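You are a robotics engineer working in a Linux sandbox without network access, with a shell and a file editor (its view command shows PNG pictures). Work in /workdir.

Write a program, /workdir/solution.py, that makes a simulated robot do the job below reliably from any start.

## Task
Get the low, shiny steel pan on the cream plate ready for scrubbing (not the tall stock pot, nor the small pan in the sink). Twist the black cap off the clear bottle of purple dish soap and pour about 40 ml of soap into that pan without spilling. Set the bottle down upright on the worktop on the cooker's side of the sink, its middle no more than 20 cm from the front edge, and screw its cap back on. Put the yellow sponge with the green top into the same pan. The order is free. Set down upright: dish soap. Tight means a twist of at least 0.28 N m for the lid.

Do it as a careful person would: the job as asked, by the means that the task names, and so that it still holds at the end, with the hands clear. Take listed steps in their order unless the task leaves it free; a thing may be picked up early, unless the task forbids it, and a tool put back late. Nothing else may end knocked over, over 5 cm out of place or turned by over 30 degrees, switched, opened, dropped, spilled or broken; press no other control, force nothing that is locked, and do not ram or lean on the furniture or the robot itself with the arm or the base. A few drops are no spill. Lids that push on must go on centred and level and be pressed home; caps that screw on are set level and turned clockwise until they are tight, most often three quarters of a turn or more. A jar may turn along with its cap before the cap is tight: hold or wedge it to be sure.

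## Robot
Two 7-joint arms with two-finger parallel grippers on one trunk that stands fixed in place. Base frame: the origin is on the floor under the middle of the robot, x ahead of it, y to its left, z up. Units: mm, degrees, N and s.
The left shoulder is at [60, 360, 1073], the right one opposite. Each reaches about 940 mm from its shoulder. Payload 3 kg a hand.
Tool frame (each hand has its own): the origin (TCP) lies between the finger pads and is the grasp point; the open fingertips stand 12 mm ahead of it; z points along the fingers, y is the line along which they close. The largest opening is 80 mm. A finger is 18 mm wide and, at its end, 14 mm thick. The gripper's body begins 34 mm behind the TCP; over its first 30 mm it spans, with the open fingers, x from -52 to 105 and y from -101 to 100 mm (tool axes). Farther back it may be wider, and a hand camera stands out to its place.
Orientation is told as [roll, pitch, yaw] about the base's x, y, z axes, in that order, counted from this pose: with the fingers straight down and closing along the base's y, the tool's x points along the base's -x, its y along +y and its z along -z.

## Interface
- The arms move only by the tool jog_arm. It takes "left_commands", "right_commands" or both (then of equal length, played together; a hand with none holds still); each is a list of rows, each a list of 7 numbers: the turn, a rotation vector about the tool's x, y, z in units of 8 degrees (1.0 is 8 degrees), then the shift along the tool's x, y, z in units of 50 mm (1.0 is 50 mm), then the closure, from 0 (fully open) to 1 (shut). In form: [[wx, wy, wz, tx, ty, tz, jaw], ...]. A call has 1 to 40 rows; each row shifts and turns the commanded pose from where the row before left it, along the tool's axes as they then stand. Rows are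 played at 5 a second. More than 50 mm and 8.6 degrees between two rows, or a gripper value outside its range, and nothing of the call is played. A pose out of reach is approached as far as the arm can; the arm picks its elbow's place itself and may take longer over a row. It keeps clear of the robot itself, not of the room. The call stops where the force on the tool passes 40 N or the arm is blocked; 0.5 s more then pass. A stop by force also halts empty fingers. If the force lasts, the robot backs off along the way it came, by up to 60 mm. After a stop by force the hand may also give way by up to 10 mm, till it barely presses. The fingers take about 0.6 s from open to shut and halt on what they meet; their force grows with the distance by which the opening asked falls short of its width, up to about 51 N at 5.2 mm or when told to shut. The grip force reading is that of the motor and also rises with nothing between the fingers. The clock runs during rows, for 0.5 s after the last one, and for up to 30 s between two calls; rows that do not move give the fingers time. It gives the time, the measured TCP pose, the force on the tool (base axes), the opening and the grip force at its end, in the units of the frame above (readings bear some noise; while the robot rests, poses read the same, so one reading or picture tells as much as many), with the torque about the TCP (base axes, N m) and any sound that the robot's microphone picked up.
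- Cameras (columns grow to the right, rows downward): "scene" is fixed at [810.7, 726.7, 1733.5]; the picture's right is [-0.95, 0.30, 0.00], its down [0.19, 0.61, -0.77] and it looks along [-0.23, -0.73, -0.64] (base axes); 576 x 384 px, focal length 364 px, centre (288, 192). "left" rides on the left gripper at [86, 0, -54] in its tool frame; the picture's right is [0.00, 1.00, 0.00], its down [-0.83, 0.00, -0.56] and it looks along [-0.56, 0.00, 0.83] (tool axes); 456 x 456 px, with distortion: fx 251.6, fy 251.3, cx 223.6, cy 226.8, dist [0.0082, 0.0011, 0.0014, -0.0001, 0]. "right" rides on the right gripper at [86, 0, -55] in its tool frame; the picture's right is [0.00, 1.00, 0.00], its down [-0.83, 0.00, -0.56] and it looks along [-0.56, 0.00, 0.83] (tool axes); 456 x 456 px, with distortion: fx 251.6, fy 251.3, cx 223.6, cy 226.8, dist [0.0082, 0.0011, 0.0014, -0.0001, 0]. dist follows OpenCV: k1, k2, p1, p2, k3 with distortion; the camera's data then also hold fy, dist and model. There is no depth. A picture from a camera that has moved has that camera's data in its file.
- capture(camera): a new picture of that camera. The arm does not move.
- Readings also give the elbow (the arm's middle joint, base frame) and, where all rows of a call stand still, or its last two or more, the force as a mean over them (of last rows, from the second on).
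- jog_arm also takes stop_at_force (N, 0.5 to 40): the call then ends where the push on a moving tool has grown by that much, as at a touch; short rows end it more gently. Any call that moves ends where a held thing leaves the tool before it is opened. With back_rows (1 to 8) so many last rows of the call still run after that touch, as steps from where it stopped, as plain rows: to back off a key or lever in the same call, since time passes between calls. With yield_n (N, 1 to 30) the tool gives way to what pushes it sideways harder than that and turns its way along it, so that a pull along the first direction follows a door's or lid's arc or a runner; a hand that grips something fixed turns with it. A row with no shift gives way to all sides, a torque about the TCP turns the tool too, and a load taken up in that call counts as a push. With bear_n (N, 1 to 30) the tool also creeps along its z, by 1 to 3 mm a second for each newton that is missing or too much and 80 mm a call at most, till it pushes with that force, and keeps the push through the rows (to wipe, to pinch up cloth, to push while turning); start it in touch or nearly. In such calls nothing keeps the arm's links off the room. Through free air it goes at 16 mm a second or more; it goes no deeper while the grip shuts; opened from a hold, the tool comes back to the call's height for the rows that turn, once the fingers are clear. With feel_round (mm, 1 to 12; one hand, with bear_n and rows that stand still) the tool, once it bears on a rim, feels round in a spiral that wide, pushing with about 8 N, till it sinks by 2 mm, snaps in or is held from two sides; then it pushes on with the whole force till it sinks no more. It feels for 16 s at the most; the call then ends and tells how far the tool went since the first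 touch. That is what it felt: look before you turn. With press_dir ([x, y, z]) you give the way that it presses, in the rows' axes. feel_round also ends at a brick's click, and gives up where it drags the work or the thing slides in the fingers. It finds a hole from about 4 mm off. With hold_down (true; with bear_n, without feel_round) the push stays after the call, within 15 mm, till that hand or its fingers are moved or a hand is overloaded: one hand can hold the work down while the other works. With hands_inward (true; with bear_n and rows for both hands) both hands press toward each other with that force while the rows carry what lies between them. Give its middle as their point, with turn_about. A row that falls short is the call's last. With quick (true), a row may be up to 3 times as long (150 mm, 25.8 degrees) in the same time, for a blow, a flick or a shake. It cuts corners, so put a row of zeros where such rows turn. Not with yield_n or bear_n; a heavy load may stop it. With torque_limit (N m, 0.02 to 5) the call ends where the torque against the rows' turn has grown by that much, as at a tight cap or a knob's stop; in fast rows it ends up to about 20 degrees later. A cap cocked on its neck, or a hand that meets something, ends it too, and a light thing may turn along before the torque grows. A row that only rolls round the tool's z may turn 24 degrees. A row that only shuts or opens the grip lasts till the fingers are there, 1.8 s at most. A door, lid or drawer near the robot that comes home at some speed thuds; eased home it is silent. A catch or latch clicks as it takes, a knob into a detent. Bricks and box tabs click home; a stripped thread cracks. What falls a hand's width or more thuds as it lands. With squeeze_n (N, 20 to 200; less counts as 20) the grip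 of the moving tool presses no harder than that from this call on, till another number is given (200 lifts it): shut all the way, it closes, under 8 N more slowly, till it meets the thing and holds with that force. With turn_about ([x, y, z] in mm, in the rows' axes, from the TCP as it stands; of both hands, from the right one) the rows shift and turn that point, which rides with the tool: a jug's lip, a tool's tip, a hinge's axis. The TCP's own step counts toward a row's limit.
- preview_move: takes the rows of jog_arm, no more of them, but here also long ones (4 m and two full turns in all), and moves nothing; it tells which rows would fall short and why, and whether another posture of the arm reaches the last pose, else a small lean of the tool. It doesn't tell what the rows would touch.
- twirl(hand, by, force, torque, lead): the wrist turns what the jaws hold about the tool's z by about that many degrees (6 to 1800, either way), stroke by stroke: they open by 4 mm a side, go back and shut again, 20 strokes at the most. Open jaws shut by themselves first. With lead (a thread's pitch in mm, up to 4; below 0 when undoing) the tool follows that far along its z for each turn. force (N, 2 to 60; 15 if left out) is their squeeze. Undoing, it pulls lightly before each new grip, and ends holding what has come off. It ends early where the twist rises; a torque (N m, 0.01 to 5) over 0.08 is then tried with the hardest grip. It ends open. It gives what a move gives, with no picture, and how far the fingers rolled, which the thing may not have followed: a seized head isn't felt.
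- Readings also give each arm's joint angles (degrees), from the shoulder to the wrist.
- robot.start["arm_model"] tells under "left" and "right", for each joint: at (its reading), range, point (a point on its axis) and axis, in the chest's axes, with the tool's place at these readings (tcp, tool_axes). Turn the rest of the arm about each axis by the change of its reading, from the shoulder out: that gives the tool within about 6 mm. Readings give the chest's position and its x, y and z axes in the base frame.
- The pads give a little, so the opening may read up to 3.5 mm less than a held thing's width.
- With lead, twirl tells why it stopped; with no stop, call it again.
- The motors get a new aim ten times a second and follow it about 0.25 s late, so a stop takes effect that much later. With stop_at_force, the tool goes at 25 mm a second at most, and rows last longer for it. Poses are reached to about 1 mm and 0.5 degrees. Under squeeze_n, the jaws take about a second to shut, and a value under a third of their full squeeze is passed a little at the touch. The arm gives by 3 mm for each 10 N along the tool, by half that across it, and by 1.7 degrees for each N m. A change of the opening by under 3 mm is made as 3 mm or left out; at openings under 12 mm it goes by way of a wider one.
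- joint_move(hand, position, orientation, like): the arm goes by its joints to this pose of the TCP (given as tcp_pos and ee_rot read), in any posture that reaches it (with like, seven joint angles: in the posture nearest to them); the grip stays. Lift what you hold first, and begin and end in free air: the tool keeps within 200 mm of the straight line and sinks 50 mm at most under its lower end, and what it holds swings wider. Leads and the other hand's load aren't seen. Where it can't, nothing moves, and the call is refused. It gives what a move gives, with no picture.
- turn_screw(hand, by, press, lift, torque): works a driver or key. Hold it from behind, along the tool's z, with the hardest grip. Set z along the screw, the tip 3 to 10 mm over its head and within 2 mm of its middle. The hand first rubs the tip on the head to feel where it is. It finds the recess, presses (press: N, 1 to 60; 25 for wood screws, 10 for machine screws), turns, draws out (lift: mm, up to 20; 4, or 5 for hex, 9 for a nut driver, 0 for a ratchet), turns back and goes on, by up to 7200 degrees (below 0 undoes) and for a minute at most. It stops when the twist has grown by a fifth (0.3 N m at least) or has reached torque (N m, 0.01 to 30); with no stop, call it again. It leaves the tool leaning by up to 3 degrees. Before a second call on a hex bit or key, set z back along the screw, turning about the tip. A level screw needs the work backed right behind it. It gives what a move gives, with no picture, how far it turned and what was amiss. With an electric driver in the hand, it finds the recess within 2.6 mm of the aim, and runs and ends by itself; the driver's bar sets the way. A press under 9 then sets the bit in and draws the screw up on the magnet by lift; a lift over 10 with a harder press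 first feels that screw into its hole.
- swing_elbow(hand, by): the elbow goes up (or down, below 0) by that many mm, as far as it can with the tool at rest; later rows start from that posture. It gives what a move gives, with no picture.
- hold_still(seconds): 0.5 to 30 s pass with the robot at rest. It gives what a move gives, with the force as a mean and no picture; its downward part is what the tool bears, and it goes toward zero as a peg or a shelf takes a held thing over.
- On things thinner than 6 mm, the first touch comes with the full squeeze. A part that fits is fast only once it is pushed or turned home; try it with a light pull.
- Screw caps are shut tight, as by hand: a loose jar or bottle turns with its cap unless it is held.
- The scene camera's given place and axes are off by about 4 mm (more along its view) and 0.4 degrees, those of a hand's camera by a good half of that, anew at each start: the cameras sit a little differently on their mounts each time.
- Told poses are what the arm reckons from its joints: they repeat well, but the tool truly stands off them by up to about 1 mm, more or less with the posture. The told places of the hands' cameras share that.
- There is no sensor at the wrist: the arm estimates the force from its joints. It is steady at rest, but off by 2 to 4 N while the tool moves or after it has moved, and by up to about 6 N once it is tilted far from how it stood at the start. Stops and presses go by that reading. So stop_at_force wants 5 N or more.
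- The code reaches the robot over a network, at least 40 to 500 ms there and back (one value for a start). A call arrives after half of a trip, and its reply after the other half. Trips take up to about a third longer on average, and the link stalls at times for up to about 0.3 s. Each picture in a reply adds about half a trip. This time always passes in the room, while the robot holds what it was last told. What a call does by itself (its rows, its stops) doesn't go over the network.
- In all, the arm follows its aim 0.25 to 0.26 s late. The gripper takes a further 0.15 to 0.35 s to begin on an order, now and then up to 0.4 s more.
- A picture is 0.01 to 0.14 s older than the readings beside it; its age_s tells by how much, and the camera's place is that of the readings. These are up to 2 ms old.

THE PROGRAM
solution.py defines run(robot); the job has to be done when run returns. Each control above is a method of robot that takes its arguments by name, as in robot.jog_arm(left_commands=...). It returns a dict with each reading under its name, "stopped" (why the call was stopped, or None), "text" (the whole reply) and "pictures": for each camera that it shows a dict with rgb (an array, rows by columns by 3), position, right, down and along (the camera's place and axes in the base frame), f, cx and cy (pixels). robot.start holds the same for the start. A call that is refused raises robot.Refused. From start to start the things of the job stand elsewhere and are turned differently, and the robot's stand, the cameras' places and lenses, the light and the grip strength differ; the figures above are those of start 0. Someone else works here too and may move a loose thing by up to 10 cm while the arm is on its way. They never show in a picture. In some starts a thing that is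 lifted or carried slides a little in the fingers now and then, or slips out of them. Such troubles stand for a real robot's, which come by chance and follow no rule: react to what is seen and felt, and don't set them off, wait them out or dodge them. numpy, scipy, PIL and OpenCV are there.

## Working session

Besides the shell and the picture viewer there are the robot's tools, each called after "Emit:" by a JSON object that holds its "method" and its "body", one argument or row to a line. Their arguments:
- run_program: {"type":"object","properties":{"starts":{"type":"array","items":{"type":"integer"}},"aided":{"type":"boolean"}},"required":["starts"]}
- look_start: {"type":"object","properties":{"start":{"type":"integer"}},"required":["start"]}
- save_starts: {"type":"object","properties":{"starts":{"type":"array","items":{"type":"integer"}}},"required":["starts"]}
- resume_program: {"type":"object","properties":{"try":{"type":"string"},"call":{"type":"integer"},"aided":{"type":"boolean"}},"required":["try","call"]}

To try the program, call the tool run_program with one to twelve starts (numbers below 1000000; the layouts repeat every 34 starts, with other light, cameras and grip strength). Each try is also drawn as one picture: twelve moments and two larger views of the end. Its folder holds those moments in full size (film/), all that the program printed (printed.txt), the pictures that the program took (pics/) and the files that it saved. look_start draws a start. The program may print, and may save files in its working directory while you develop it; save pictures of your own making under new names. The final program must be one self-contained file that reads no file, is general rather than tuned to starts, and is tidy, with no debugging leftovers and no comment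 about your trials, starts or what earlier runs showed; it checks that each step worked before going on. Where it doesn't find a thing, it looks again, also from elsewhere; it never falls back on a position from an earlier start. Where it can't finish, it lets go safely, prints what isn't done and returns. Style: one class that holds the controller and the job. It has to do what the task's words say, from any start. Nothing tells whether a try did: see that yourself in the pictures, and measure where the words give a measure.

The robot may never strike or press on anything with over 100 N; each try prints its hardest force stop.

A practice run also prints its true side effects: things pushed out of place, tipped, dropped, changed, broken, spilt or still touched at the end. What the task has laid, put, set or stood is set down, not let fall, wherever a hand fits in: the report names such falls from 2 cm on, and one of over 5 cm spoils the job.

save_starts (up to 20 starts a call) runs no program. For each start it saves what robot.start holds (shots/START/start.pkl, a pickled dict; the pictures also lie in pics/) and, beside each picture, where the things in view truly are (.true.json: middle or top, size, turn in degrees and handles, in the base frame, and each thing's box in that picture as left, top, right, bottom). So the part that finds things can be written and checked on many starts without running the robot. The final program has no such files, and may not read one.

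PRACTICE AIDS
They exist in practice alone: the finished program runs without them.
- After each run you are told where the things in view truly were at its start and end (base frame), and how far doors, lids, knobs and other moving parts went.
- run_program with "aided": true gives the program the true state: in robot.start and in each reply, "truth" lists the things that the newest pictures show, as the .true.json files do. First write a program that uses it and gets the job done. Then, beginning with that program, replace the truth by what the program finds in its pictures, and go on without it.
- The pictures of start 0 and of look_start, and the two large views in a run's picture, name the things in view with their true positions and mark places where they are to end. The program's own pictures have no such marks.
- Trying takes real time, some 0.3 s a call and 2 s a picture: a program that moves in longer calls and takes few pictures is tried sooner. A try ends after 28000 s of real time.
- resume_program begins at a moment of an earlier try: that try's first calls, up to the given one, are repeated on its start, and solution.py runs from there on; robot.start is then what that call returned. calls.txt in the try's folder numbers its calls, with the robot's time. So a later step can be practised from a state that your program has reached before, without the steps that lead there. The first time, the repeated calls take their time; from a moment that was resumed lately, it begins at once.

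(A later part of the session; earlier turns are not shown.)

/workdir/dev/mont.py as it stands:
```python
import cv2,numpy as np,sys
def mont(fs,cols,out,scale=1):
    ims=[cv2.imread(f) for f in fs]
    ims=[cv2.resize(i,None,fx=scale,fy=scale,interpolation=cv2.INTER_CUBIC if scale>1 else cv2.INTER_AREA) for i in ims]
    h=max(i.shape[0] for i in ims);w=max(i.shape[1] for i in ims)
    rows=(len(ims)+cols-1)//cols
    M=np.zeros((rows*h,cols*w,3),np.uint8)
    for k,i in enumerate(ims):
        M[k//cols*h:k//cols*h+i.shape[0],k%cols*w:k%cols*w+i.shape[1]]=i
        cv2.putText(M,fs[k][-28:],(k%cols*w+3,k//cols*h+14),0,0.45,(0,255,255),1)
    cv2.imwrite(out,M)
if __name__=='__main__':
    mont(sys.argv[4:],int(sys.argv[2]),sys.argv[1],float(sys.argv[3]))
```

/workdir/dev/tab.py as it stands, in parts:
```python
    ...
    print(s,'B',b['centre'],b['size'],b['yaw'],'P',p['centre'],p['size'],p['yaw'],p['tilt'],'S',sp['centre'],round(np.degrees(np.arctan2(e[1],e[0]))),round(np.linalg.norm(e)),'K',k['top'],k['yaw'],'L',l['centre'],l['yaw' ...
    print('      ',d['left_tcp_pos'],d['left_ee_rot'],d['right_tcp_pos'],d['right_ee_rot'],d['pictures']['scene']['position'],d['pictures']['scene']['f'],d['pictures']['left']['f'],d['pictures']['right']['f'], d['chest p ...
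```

View /workdir/dev/m1.png

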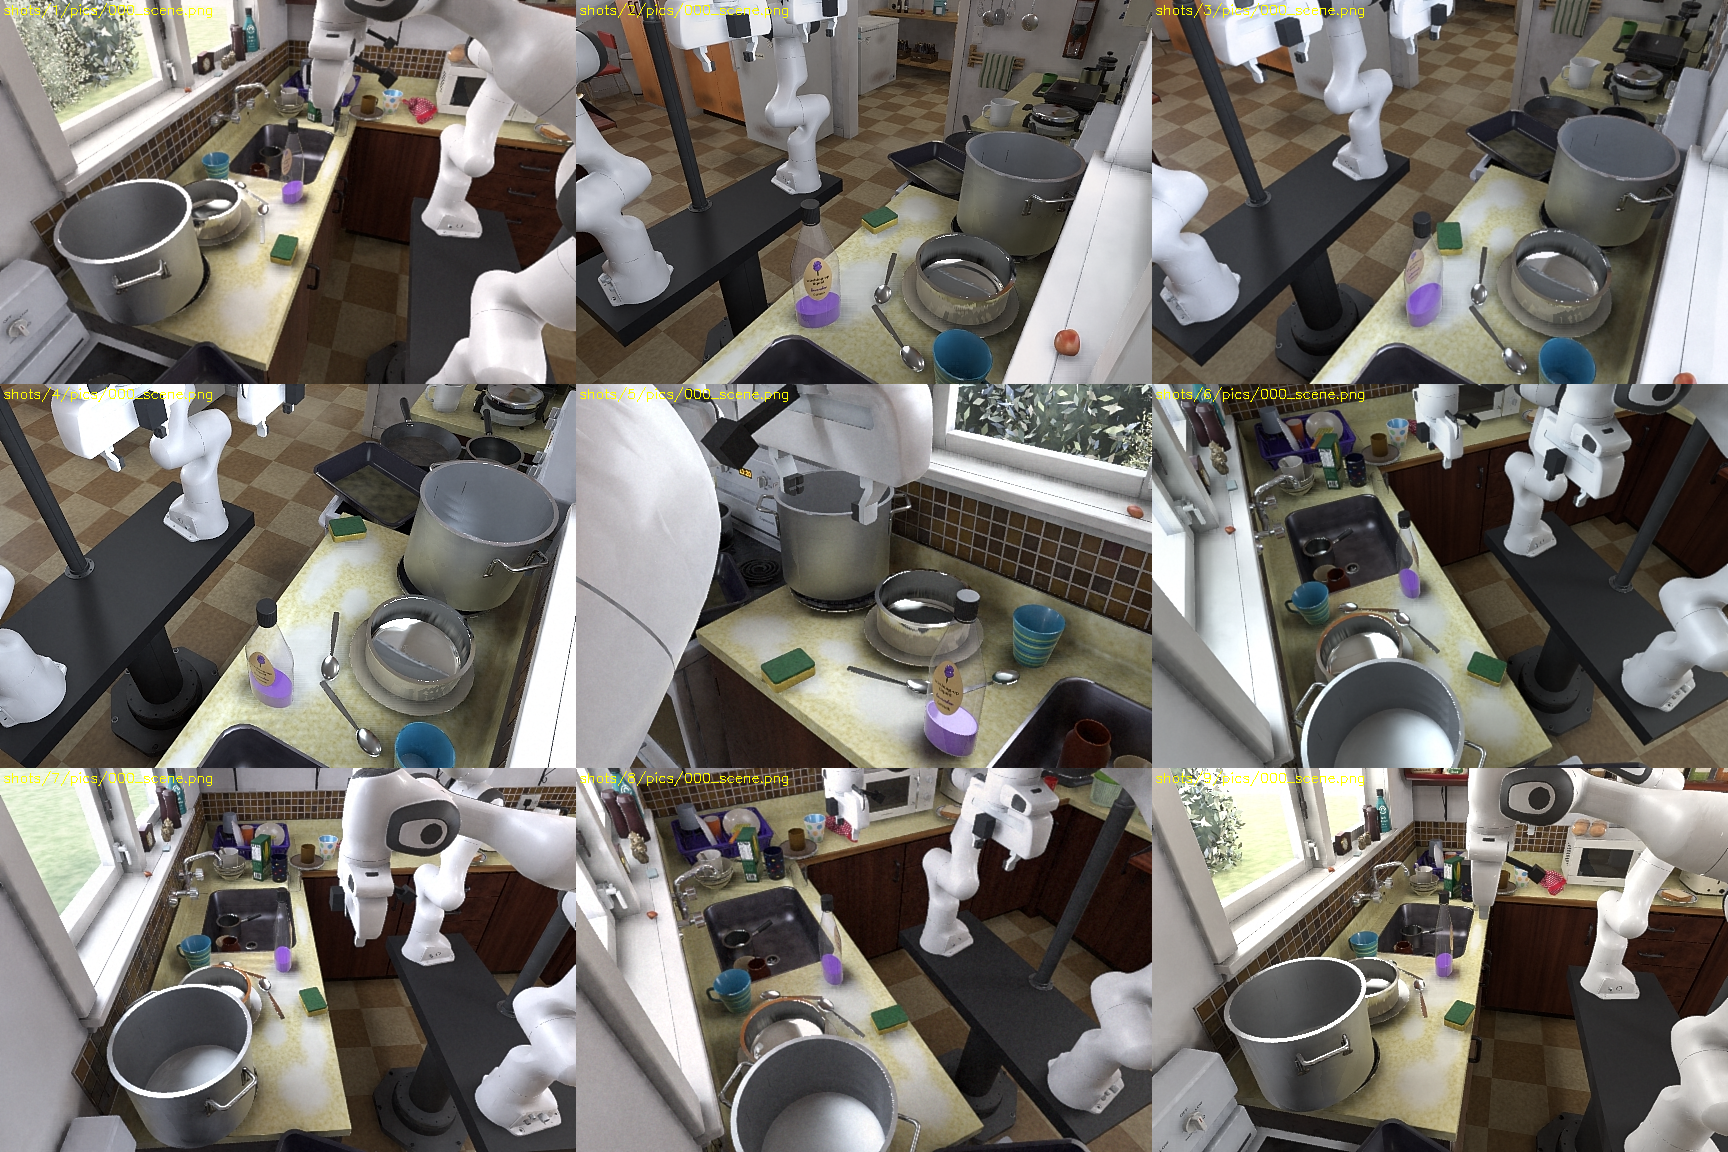

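View /workdir/dev/m2.png

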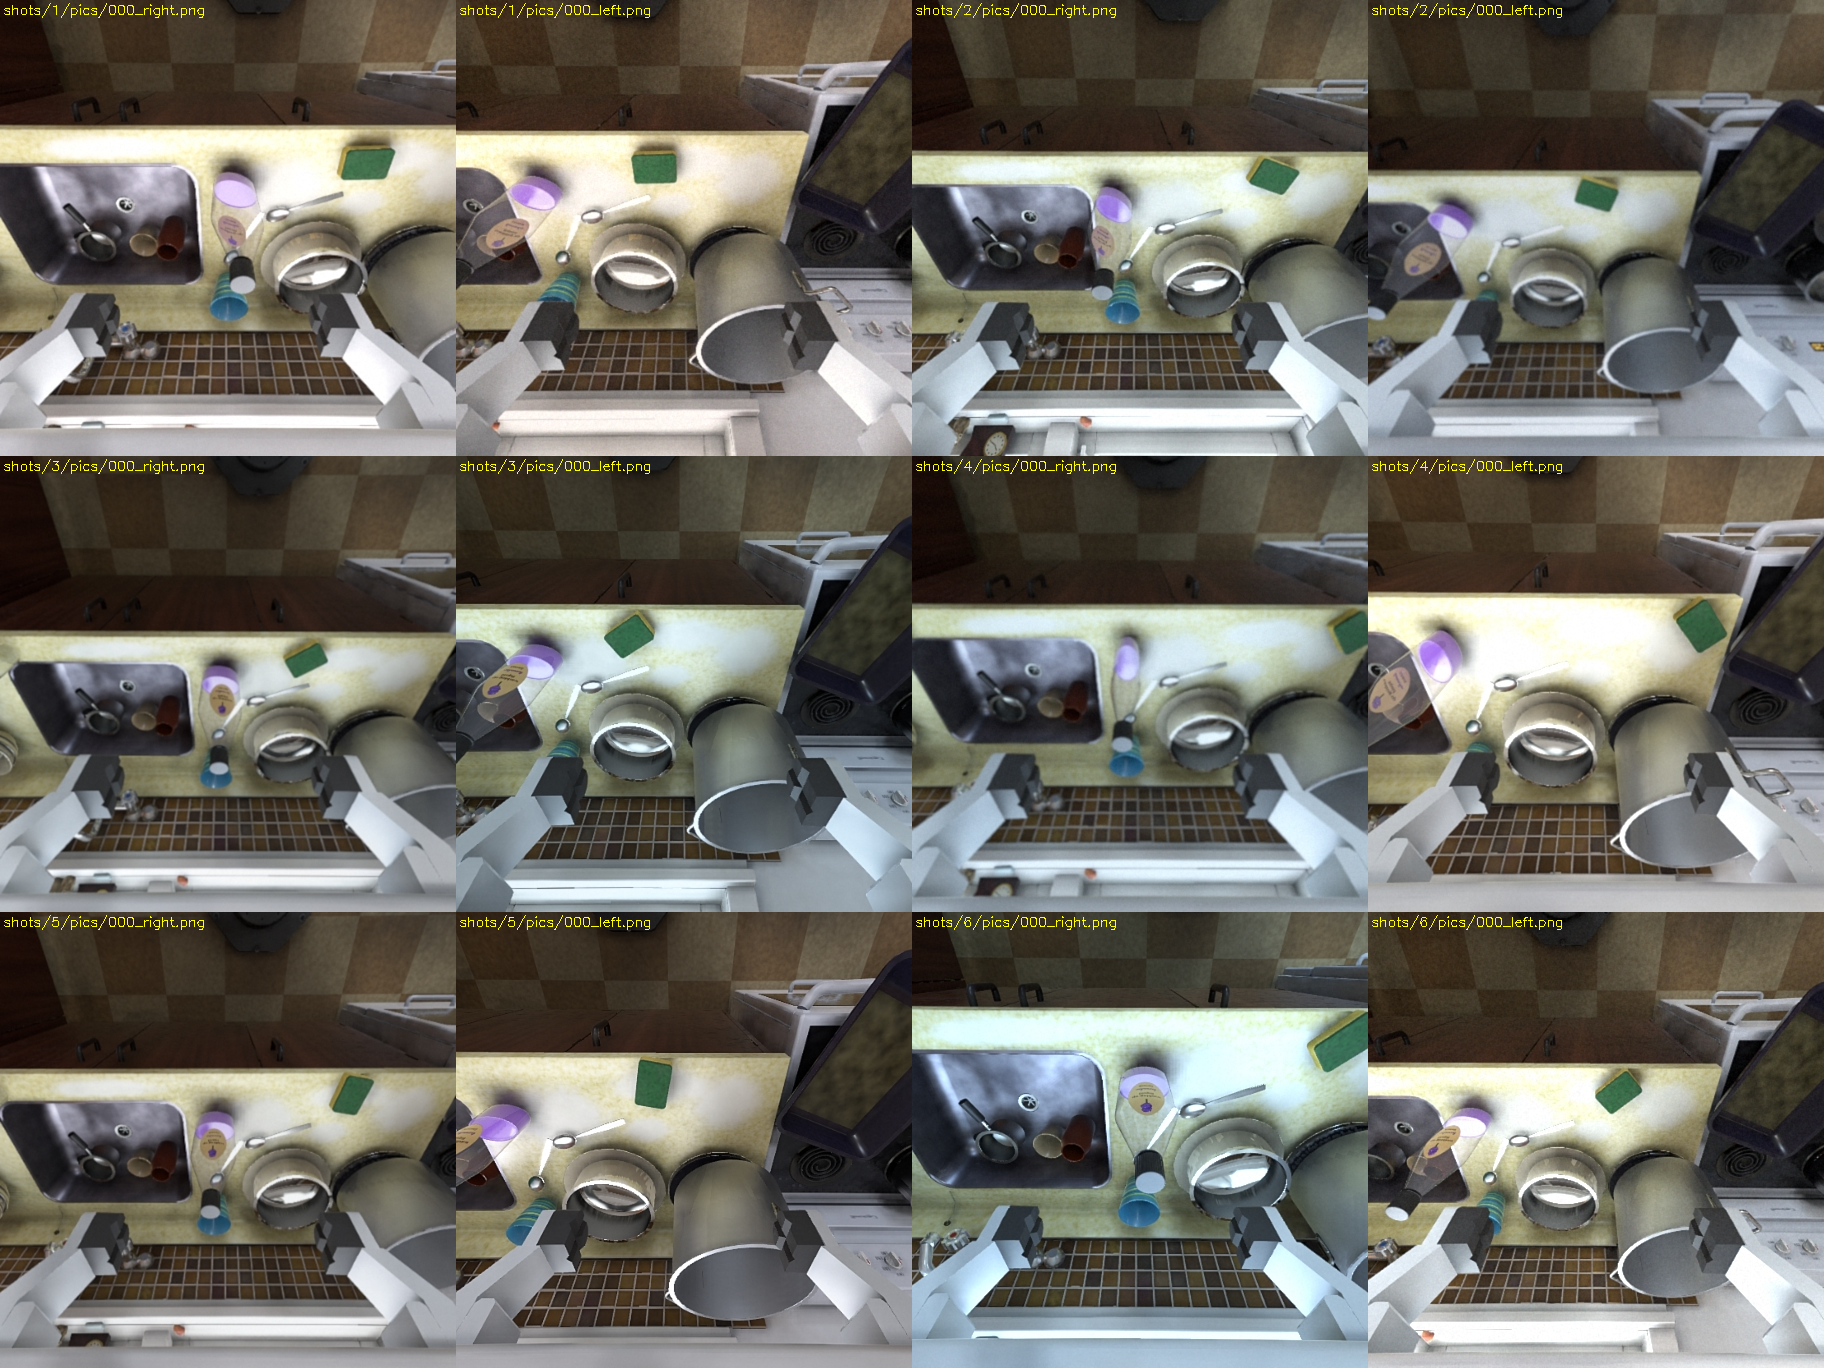

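```bash
cd /workdir; cat > dev/crop.py <<'E'
import cv2,json,numpy as np
tiles=[]
for s in [2,3,4,5,13,15,24,26,28,31]:
    im=cv2.imread(f'shots/{s}/pics/000_scene.png')
    t=[x for x in json.load(open(f'shots/{s}/pics/000_scene.true.json'))['things'] if x['name']=='dish soap bottle'][0]
    l,tp,r,b=t['box']; cx=(l+r)//2; cy=(tp+b)//2-5
    im=cv2.copyMakeBorder(im,200,200,200,200,cv2.BORDER_CONSTANT)
    c=im[cy+200-100:cy+200+100,cx+200-45:cx+200+45]
    c=cv2.resize(c,None,fx=4,fy=4,interpolation=cv2.INTER_CUBIC)
    cv2.putText(c,str(s),(5,20),0,0.7,(0,255,255),2)
    tiles.append(c)
cv2.imwrite('dev/c.png',np.vstack([np.hstack(tiles[:5]),np.hstack(tiles[5:])]))
E
python3 dev/crop.py; python3 dev/mont.py dev/m1.png 2 1.6 shots/5/pics/000_scene.png shots/15/pics/000_scene.png shots/13/pics/000_scene.png shots/10/pics/000_scene.png
```

```text
(no output)
```

View /workdir/dev/c.png

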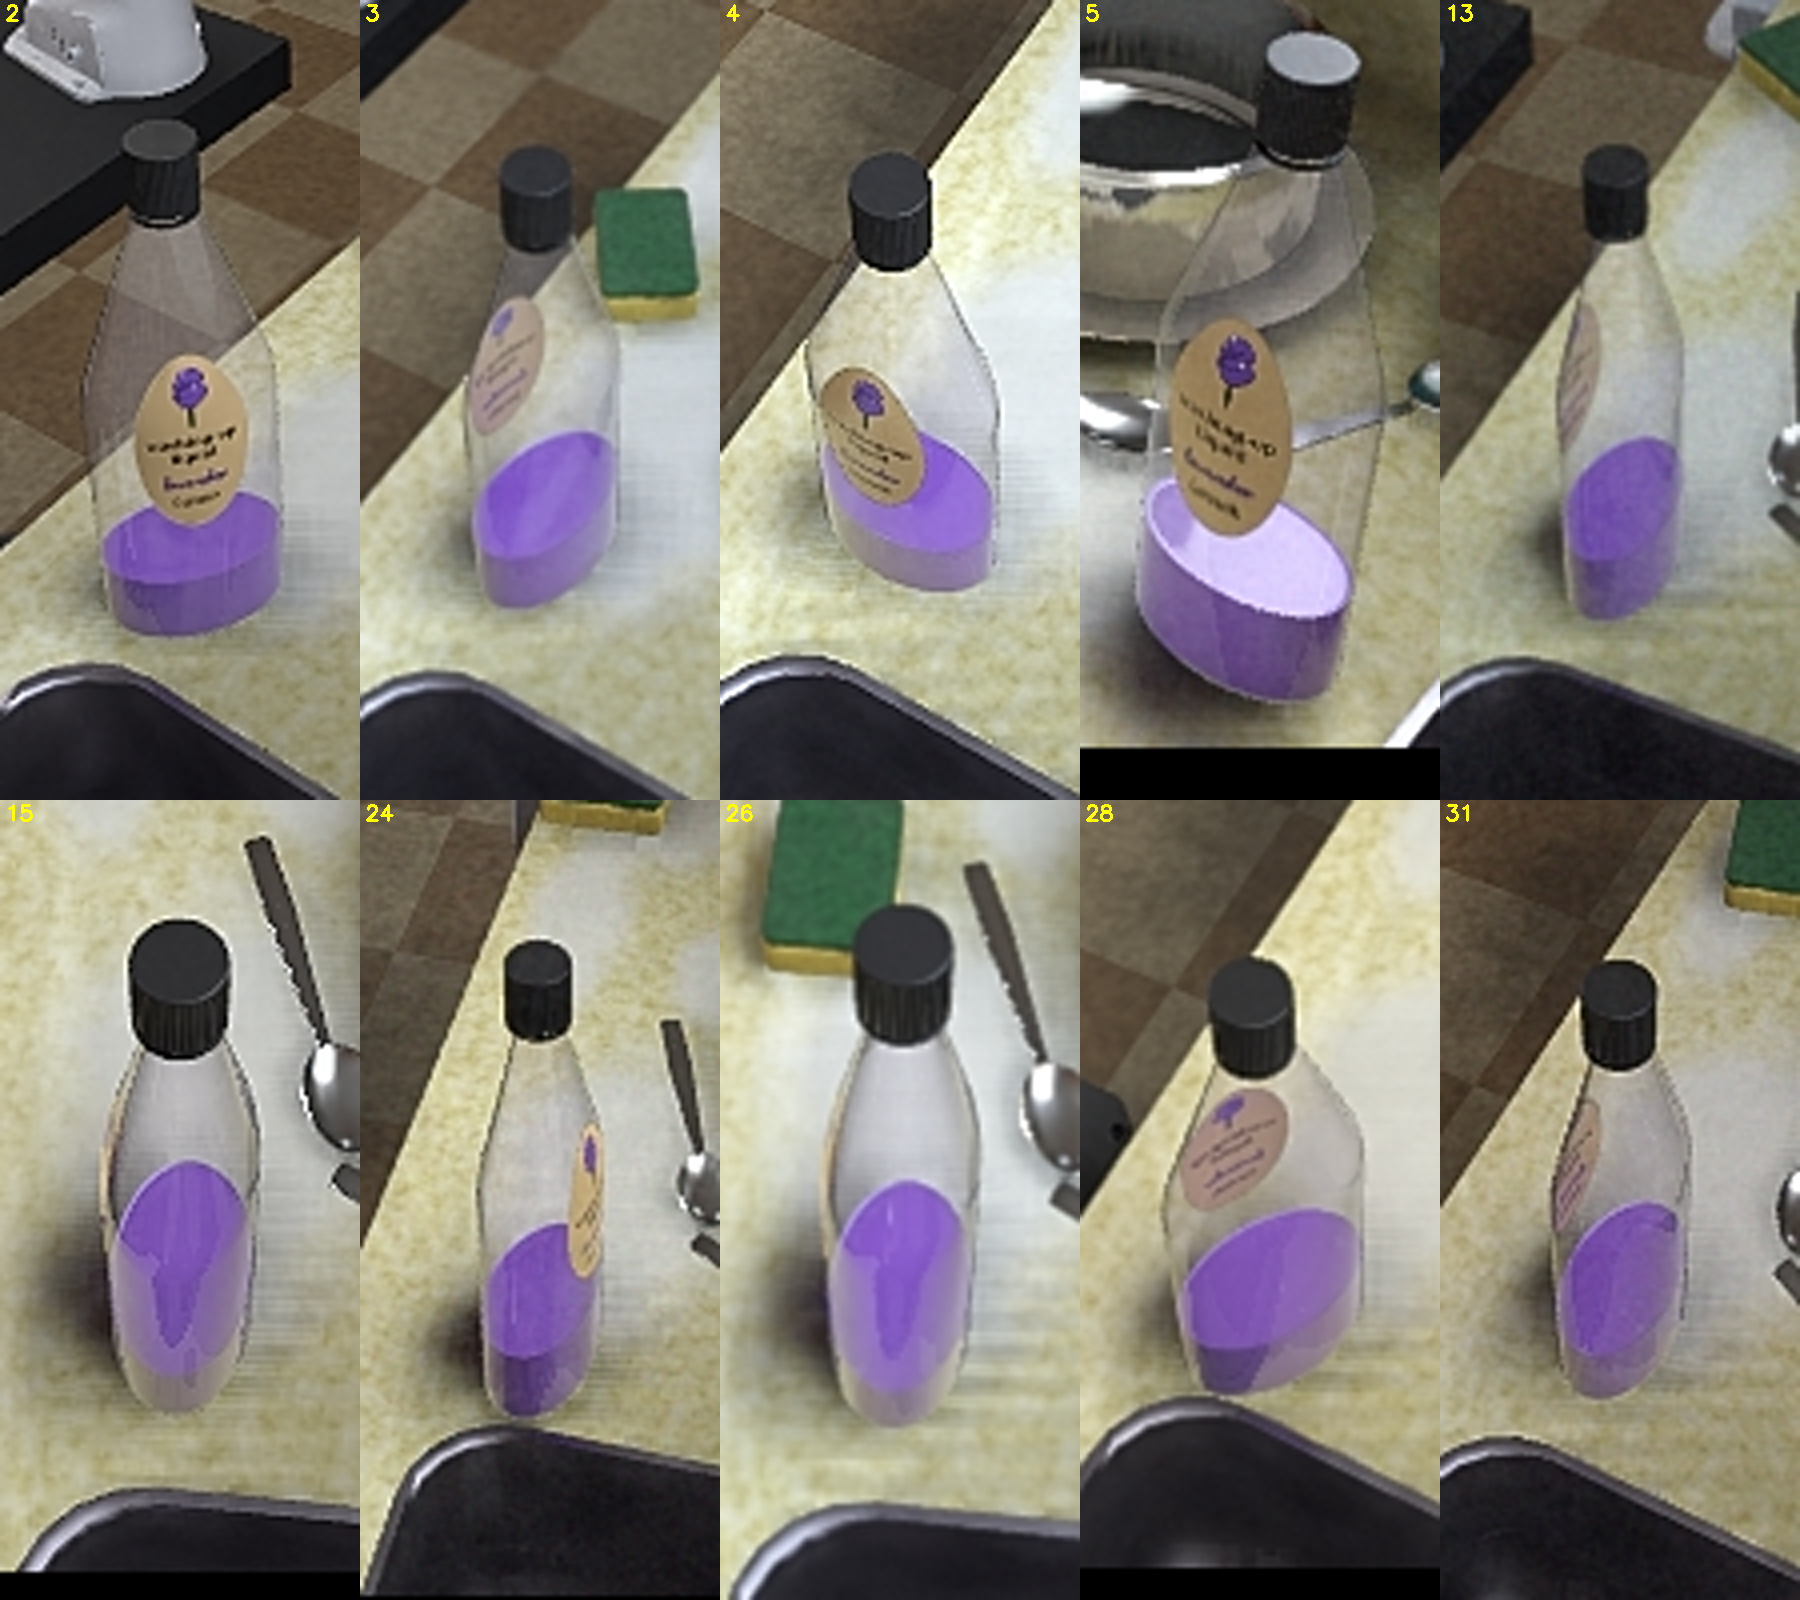

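View /workdir/dev/m1.png

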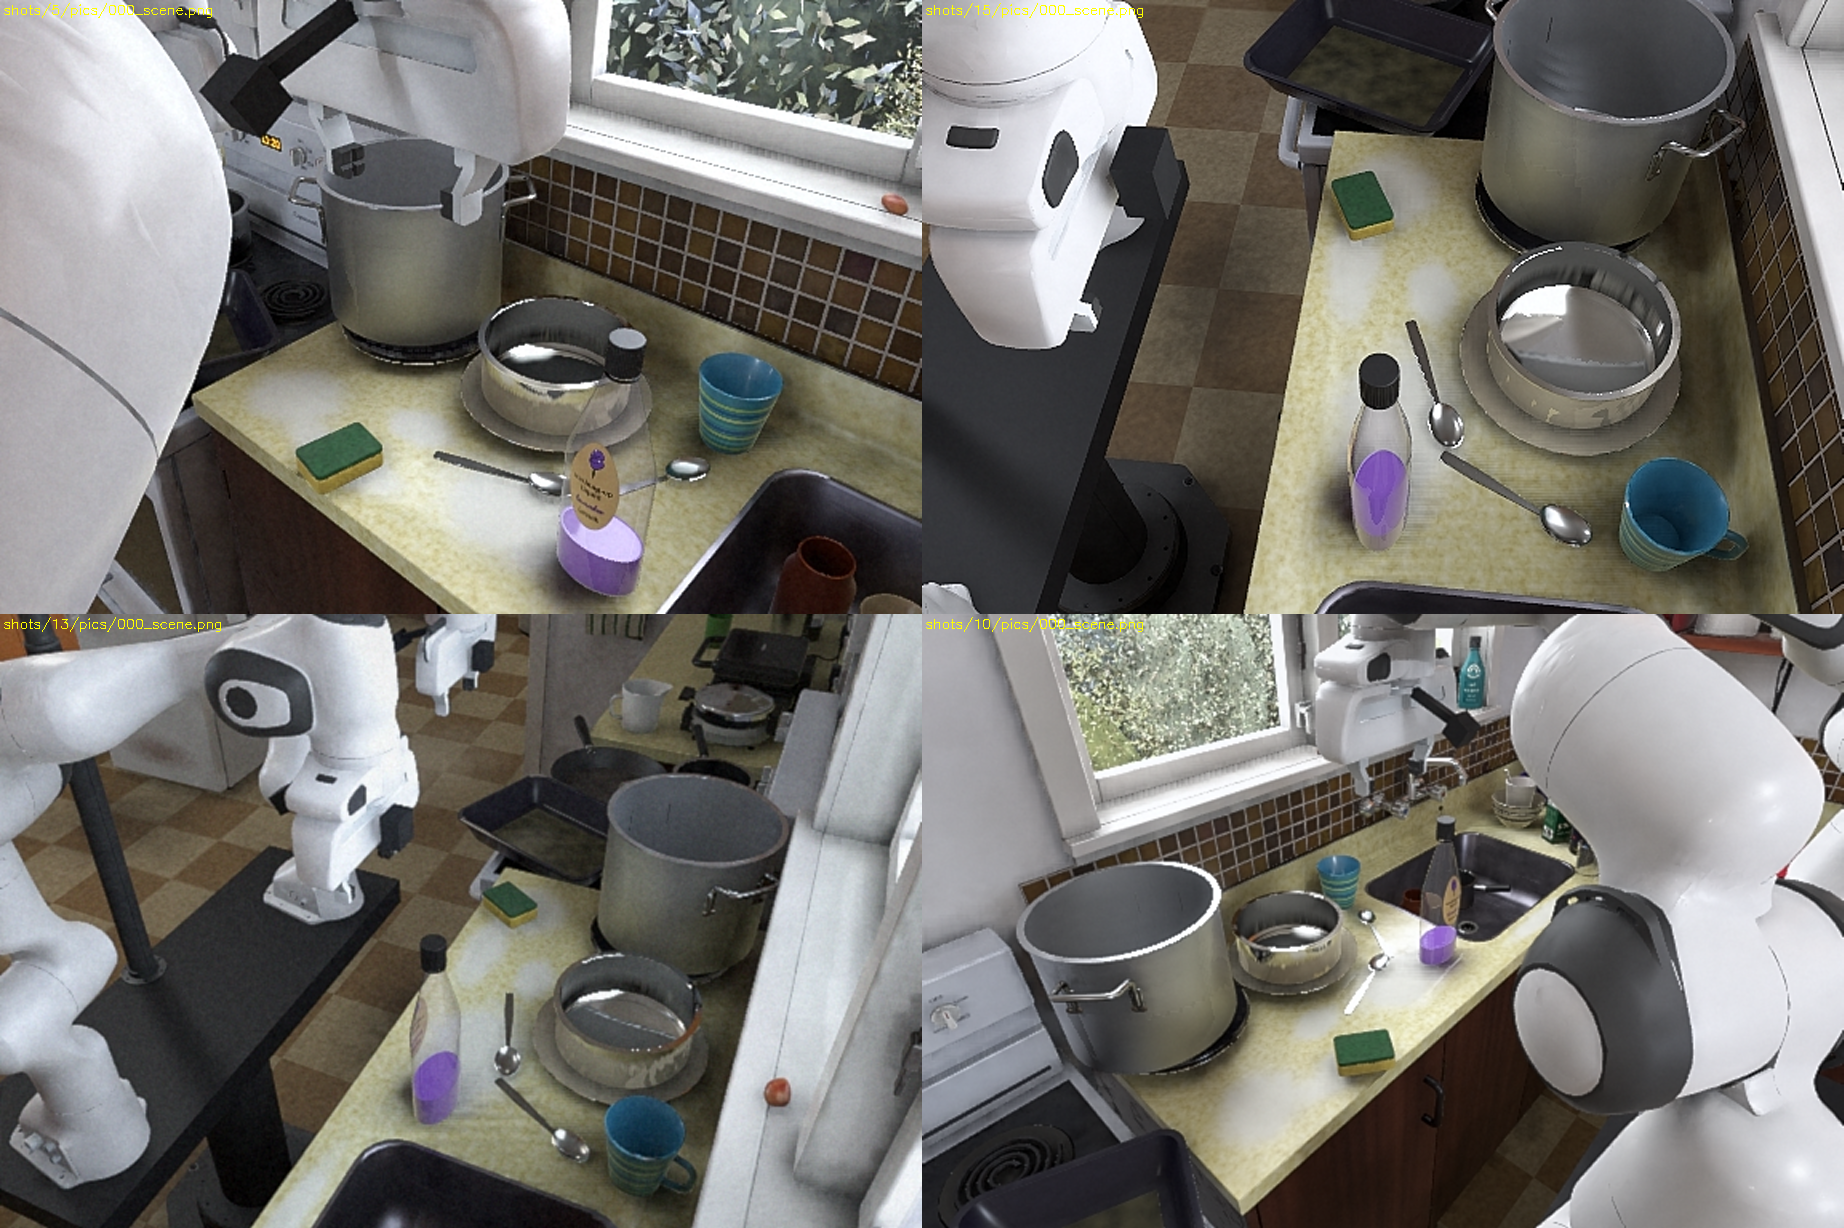

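```bash
cd /workdir; cat > dev/common.py <<'E'
import cv2,json,pickle,numpy as np
def load(s):
    d=pickle.load(open(f'/workdir/shots/{s}/start.pkl','rb'))
    t={}
    for c in ['scene','left','right']:
        for th in json.load(open(f'/workdir/shots/{s}/pics/000_{c}.true.json'))['things']: t[th['name']]=th
    return d,t
def loadpic(png):
    p=json.load(open(png[:-4]+'.json'))
    p['rgb']=cv2.imread(png)[:,:,::-1].copy()
    return p
def project(p,P):
    P=np.asarray(P,float)-np.array(p['position'])
    x=P@np.array(p['right']);y=P@np.array(p['down']);z=P@np.array(p['along'])
    z=np.where(z>1,z,1e-3)
    x=x/z;y=y/z
    if 'dist' in p:
        k1,k2,p1,p2,k3=p['dist']; r2=np.minimum(x*x+y*y,4)
        g=1+k1*r2+k2*r2*r2+k3*r2**3
        x,y=x*g+2*p1*x*y+p2*(r2+2*x*x),y*g+p1*(r2+2*y*y)+2*p2*x*y
    return np.stack([p['f']*x+p['cx'],p.get('fy',p['f'])*y+p['cy']],-1)
def rect(p,z,x0,x1,y0,y1,res=1.0):
    xs=np.arange(x0,x1,res);ys=np.arange(y0,y1,res)
    X,Y=np.meshgrid(xs,ys,indexing='ij')
    uv=project(p,np.stack([X,Y,np.full_like(X,z)],-1).astype(float)).astype(np.float32)
    return cv2.remap(p['rgb'],uv[...,0],uv[...,1],cv2.INTER_CUBIC)
E
cat > dev/r.py <<'E'
from common import *
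out=[]
for s,c,z in [(15,'scene',900),(0,'right',900),(0,'left',1000),(0,'left',1160)]:
    d,t=load(s)
    im=rect(d['pictures'][c],z,400.,1100.,-400.,550.)[:,:,::-1].copy()
    for x in range(400,1100,100):
        cv2.line(im,(0,x-400),(950,x-400),(0,255,255),1); cv2.putText(im,str(x),(2,x-400+12),0,.45,(0,0,255))
    for y in range(-400,550,100):
        cv2.line(im,(y+400,0),(y+400,700),(0,255,255),1); cv2.putText(im,str(y),(y+402,30),0,.45,(0,0,255))
    out.append(im)
cv2.imwrite('/workdir/dev/c.png',np.vstack([np.hstack(out[:2]),np.hstack(out[2:])]))
E
cd dev; python3 r.py
```

```text
(no output)
```

View /workdir/dev/c.png

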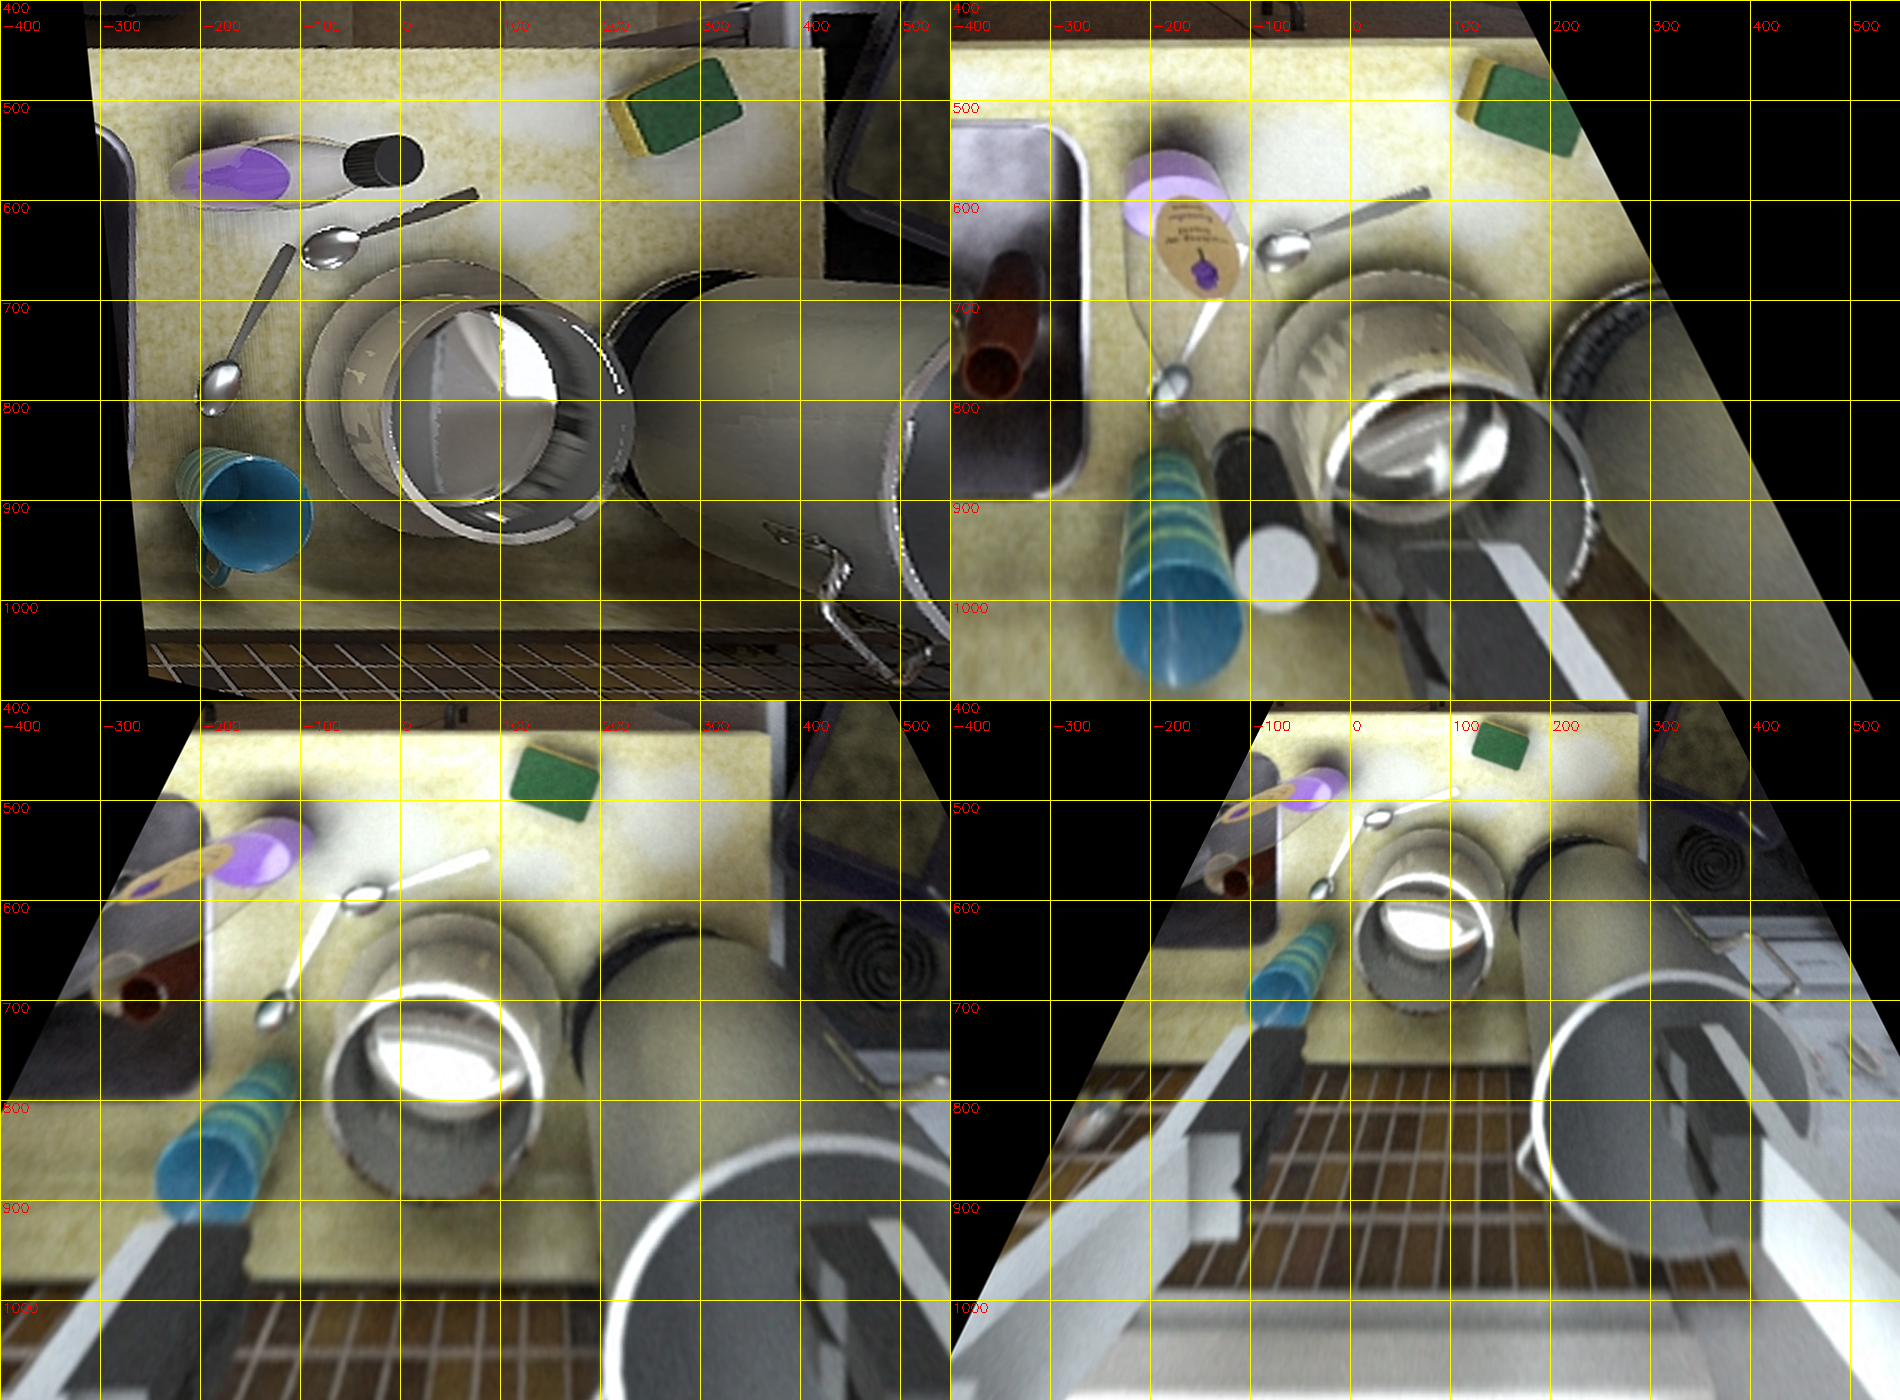

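```bash
cd /workdir/dev; cat > kin.py <<'E'
from common import *
from scipy.spatial.transform import Rotation as Rot
class Arm:
    def __init__(s,m,chest):
        s.at=np.array(m['at']);s.rng=np.array(m['range']);s.pt=np.array(m['point'])+chest;s.ax=np.array(m['axis']);s.ax/=np.linalg.norm(s.ax,axis=1)[:,None]
        s.tcp=np.array(m['tcp'])+chest; s.R=Rot.from_matrix(np.array(m['tool_axes']).T).as_matrix()
    def fk(s,q):
        R=np.eye(3);t=np.zeros(3);P=[];A=[]
        for i in range(7):
            p=R@s.pt[i]+t;a=R@s.ax[i];P.append(p);A.append(a)
            k=s.ax[i];th=np.radians(q[i]-s.at[i]);K=np.array([[0,-k[2],k[1]],[k[2],0,-k[0]],[-k[1],k[0],0]])
            Ri=np.eye(3)+np.sin(th)*K+(1-np.cos(th))*K@K
            t=t+R@(s.pt[i]-Ri@s.pt[i]);R=R@Ri
        return R@s.tcp+t,R@s.R,np.array(P),np.array(A)
    def ik(s,p,R,q0,it=80,null=0.0):
        q=np.array(q0,float);mid=s.rng.mean(1);half=(s.rng[:,1]-s.rng[:,0])/2
        for k in range(it):
            pp,RR,P,A=s.fk(q)
            e=np.r_[(p-pp)/300,Rot.from_matrix(R@RR.T).as_rotvec()]
            J=np.vstack([np.cross(A,pp-P).T/300,A.T])
            Ji=J.T@np.linalg.inv(J@J.T+1e-4*np.eye(6))
            dq=Ji@e
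            if null and k<it-15:
                u=(q-mid)/half
                dq+=(np.eye(7)-Ji@J)@(-null*u**5/half*100)
            n=np.abs(dq).max()
            if n>.3:dq*=.3/n
            q=np.clip(q+np.degrees(dq),s.rng[:,0],s.rng[:,1])
            if not null and np.abs(e).max()<1e-4:break
        pp,RR,P,A=s.fk(q)
        return q,np.linalg.norm(p-pp)+300*np.linalg.norm(Rot.from_matrix(R@RR.T).as_rotvec())
    def margin(s,q): return np.minimum(q-s.rng[:,0],s.rng[:,1]-q).min()
d,_=load(0)
ARM={h:Arm(d['arm_model'][h],np.array(d['chest position'])) for h in ('left','right')}
def frame(z,x):
    z=np.array(z,float);z/=np.linalg.norm(z);x=np.array(x,float);x-=z*(x@z);x/=np.linalg.norm(x)
    return np.column_stack([x,np.cross(z,x),z])
def rot(v,deg): 
    v=np.array(v,float);return Rot.from_rotvec(v/np.linalg.norm(v)*np.radians(deg)).as_matrix()
def sols(h,p,R,n=25,null=.3,seed=0):
    a=ARM[h];rs=np.random.RandomState(seed);out=[]
    for i in range(n):
        q,e=a.ik(np.array(p,float),R,a.at+rs.randn(7)*50,null=null)
        if e<1 and not any(np.abs(q-o).max()<15 for o in out): out.append(q)
    return sorted(out,key=lambda q:-a.margin(q))
if __name__=='__main__':
    np.set_printoptions(precision=0,suppress=True,linewidth=200)
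    for h,yaws in (('left',[-90,-60,-45,-20,0]),('right',[0,20,45,60,90])):
      for yaw in yaws:
        for up in (1,-1):
            z=np.array([np.cos(np.radians(yaw)),np.sin(np.radians(yaw)),0])
            R=frame(z,[0,0,up])
            S=sols(h,np.array([590,-130,1020])-18*z,R,n=12)
            print(h,yaw,'cam',up)
            for q in S[:3]: print('    ',q,'m',round(ARM[h].margin(q)),'elbow',ARM[h].fk(q)[2][3],'wrist',ARM[h].fk(q)[2][4])
E
python3 kin.py
```

```text
left -90 cam 1
     [ -2.  34.  36. 108. 101.  57.  35.] m 63 elbow [ 292.  319. 1299.] wrist [ 539.   95. 1092.]
     [ 24.  28.   6. 109. 111.  69.  38.] m 53 elbow [ 259.  262. 1313.] wrist [ 535.   95. 1089.]
     [ 48.  30. -22. 110. 119.  78.  42.] m 45 elbow [ 231.  214. 1309.] wrist [ 531.   95. 1085.]
left -90 cam -1
     [   2.   32.   32.  108.  103.   59. -144.] m 61 elbow [ 286.  310. 1303.] wrist [ 539.   95. 1091.]
     [  27.   28.    2.  109.  112.   70. -141.] m 52 elbow [ 255.  256. 1313.] wrist [ 535.   95. 1089.]
     [ -28.   62.   74.  108.   73.   28. -143.] m 37 elbow [ 353.  423. 1203.] wrist [ 537.   95. 1090.]
left -60 cam 1
     [ -6.  29.  47. 117. 148.  44.   2.] m 16 elbow [ 268.  320. 1321.] wrist [ 475.   63. 1108.]
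     [  8.  24.  31. 118. 149.  48.   9.] m 15 elbow [ 244.  290. 1333.] wrist [ 466.   58. 1107.]
     [ 26.  21.  12. 118. 151.  51.  15.] m 13 elbow [ 220.  261. 1339.] wrist [ 458.   54. 1105.]
left -60 cam -1
     [  18.   22.   21.  118.  150.   49. -168.] m 14 elbow [ 231.  273. 1338.] wrist [ 462.   56. 1106.]
     [  35.   20.    4.  119.  152.   52. -163.] m 12 elbow [ 211.  249. 1340.] wrist [ 455.   52. 1104.]
     [-31.  84.  85. 107. 160.  17. 114.] m 4 elbow [ 372.  454. 1097.] wrist [ 547.  105. 1056.]
left -45 cam 1
left -45 cam -1
left -20 cam 1
     [  71.   23.  -24.  117. -141.   51.  -17.] m 23 elbow [ 153.  187. 1334.] wrist [ 387.  -29. 1104.]
     [  42.   21.    8.  118. -145.   57.  -25.] m 19 elbow [ 195.  225. 1338.] wrist [ 391.  -19. 1100.]
left -20 cam -1
     [ 110.   49.  -69.  112. -136.   30. -171.] m 28 elbow [  46.   90. 1257.] wrist [ 374.  -66. 1107.]
left 0 cam 1
     [  67.   27.  -13.  111. -114.   63.  -35.] m 50 elbow [ 162.  169. 1318.] wrist [ 365.  -80. 1092.]
     [  49.   26.    7.  112. -119.   69.  -38.] m 45 elbow [ 193.  192. 1319.] wrist [ 365.  -76. 1090.]
     [  32.   29.   26.  112. -124.   75.  -41.] m 40 elbow [ 224.  214. 1315.] wrist [ 365.  -73. 1087.]
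left 0 cam -1
     [-61. -98.  94. 117.  12.   1.  86.] m 1 elbow [ -18.   46. 1026.] wrist [ 365.  -42. 1014.]
     [119.  98. -86. 117.  12.   1.  86.] m 1 elbow [ -18.   46. 1026.] wrist [ 365.  -42. 1014.]
     [  -5.   58.   71.  116. -152.   98.  119.] m 0 elbow [ 348.  307. 1218.] wrist [ 365.  -53. 1063.]
right 0 cam 1
     [ -61.  -38.   94.  142. -137.   41.    8.] m 27 elbow [  34. -145. 1317.] wrist [ 365. -118. 1107.]
     [  53.    2.  -19.  146. -142.   64.  -18.] m 22 elbow [ 136. -306. 1386.] wrist [ 365. -158. 1103.]
     [  35.    2.   -1.  146. -142.   64.  -19.] m 22 elbow [ 137. -309. 1386.] wrist [ 365. -158. 1103.]
right 0 cam -1
     [  68.    2.  -34.  146. -142.   63. -198.] m 11 elbow [ 134. -303. 1386.] wrist [ 365. -157. 1104.]
     [  26.    2.    7.  146. -142.   64. -199.] m 10 elbow [ 138. -310. 1386.] wrist [ 365. -159. 1103.]
right 20 cam 1
right 20 cam -1
right 45 cam 1
     [-21.   2.  36. 147. 145.  62.  17.] m 19 elbow [ 149. -343. 1386.] wrist [ 413. -271. 1104.]
     [ 14.   1.   1. 147. 145.  63.  18.] m 19 elbow [ 148. -338. 1387.] wrist [ 412. -270. 1104.]
right 45 cam -1
     [ -32.    2.   47.  146.  145.   62. -164.] m 19 elbow [ 150. -346. 1386.] wrist [ 413. -272. 1104.]
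     [  49.    2.  -34.  147.  145.   64. -162.] m 19 elbow [ 146. -332. 1386.] wrist [ 411. -270. 1103.]
     [ -83.   -9.   98.  148.  148.   68. -156.] m 16 elbow [ 134. -289. 1383.] wrist [ 406. -264. 1100.]
right 60 cam 1
     [-26.   7.  34. 142. 122.  68.  25.] m 32 elbow [ 175. -364. 1379.] wrist [ 446. -306. 1100.]
     [  3.   6.   5. 142. 123.  70.  26.] m 32 elbow [ 172. -347. 1379.] wrist [ 444. -305. 1099.]
     [ 19.   6. -11. 142. 124.  72.  27.] m 32 elbow [ 171. -339. 1379.] wrist [ 443. -305. 1098.]
right 60 cam -1
     [ -60.   16.   70.  141.  118.   59. -160.] m 33 elbow [ 185. -423. 1368.] wrist [ 451. -310. 1103.]
     [ -19.    6.   27.  142.  122.   69. -155.] m 32 elbow [ 174. -359. 1379.] wrist [ 445. -306. 1100.]
     [  55.    8.  -48.  143.  126.   75. -151.] m 31 elbow [ 166. -313. 1378.] wrist [ 441. -304. 1097.]
right 90 cam 1
     [ -7.  19.   8. 124.  89.  87.  37.] m 50 elbow [ 239. -371. 1346.] wrist [ 537. -355. 1090.]
     [ 12.  19. -12. 124.  93.  93.  37.] m 50 elbow [ 239. -340. 1345.] wrist [ 537. -355. 1090.]
     [-24.  21.  26. 124.  85.  82.  37.] m 50 elbow [ 239. -400. 1343.] wrist [ 537. -355. 1090.]
right 90 cam -1
     [ -16.   19.   18.  124.   87.   85. -143.] m 50 elbow [ 239. -386. 1345.] wrist [ 537. -355. 1090.]
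     [  42.   25.  -45.  124.  101.  104. -142.] m 50 elbow [ 238. -279. 1334.] wrist [ 536. -355. 1089.]
     [ -45.   27.   50.  125.   78.   73. -141.] m 49 elbow [ 240. -452. 1329.] wrist [ 535. -355. 1089.]
```

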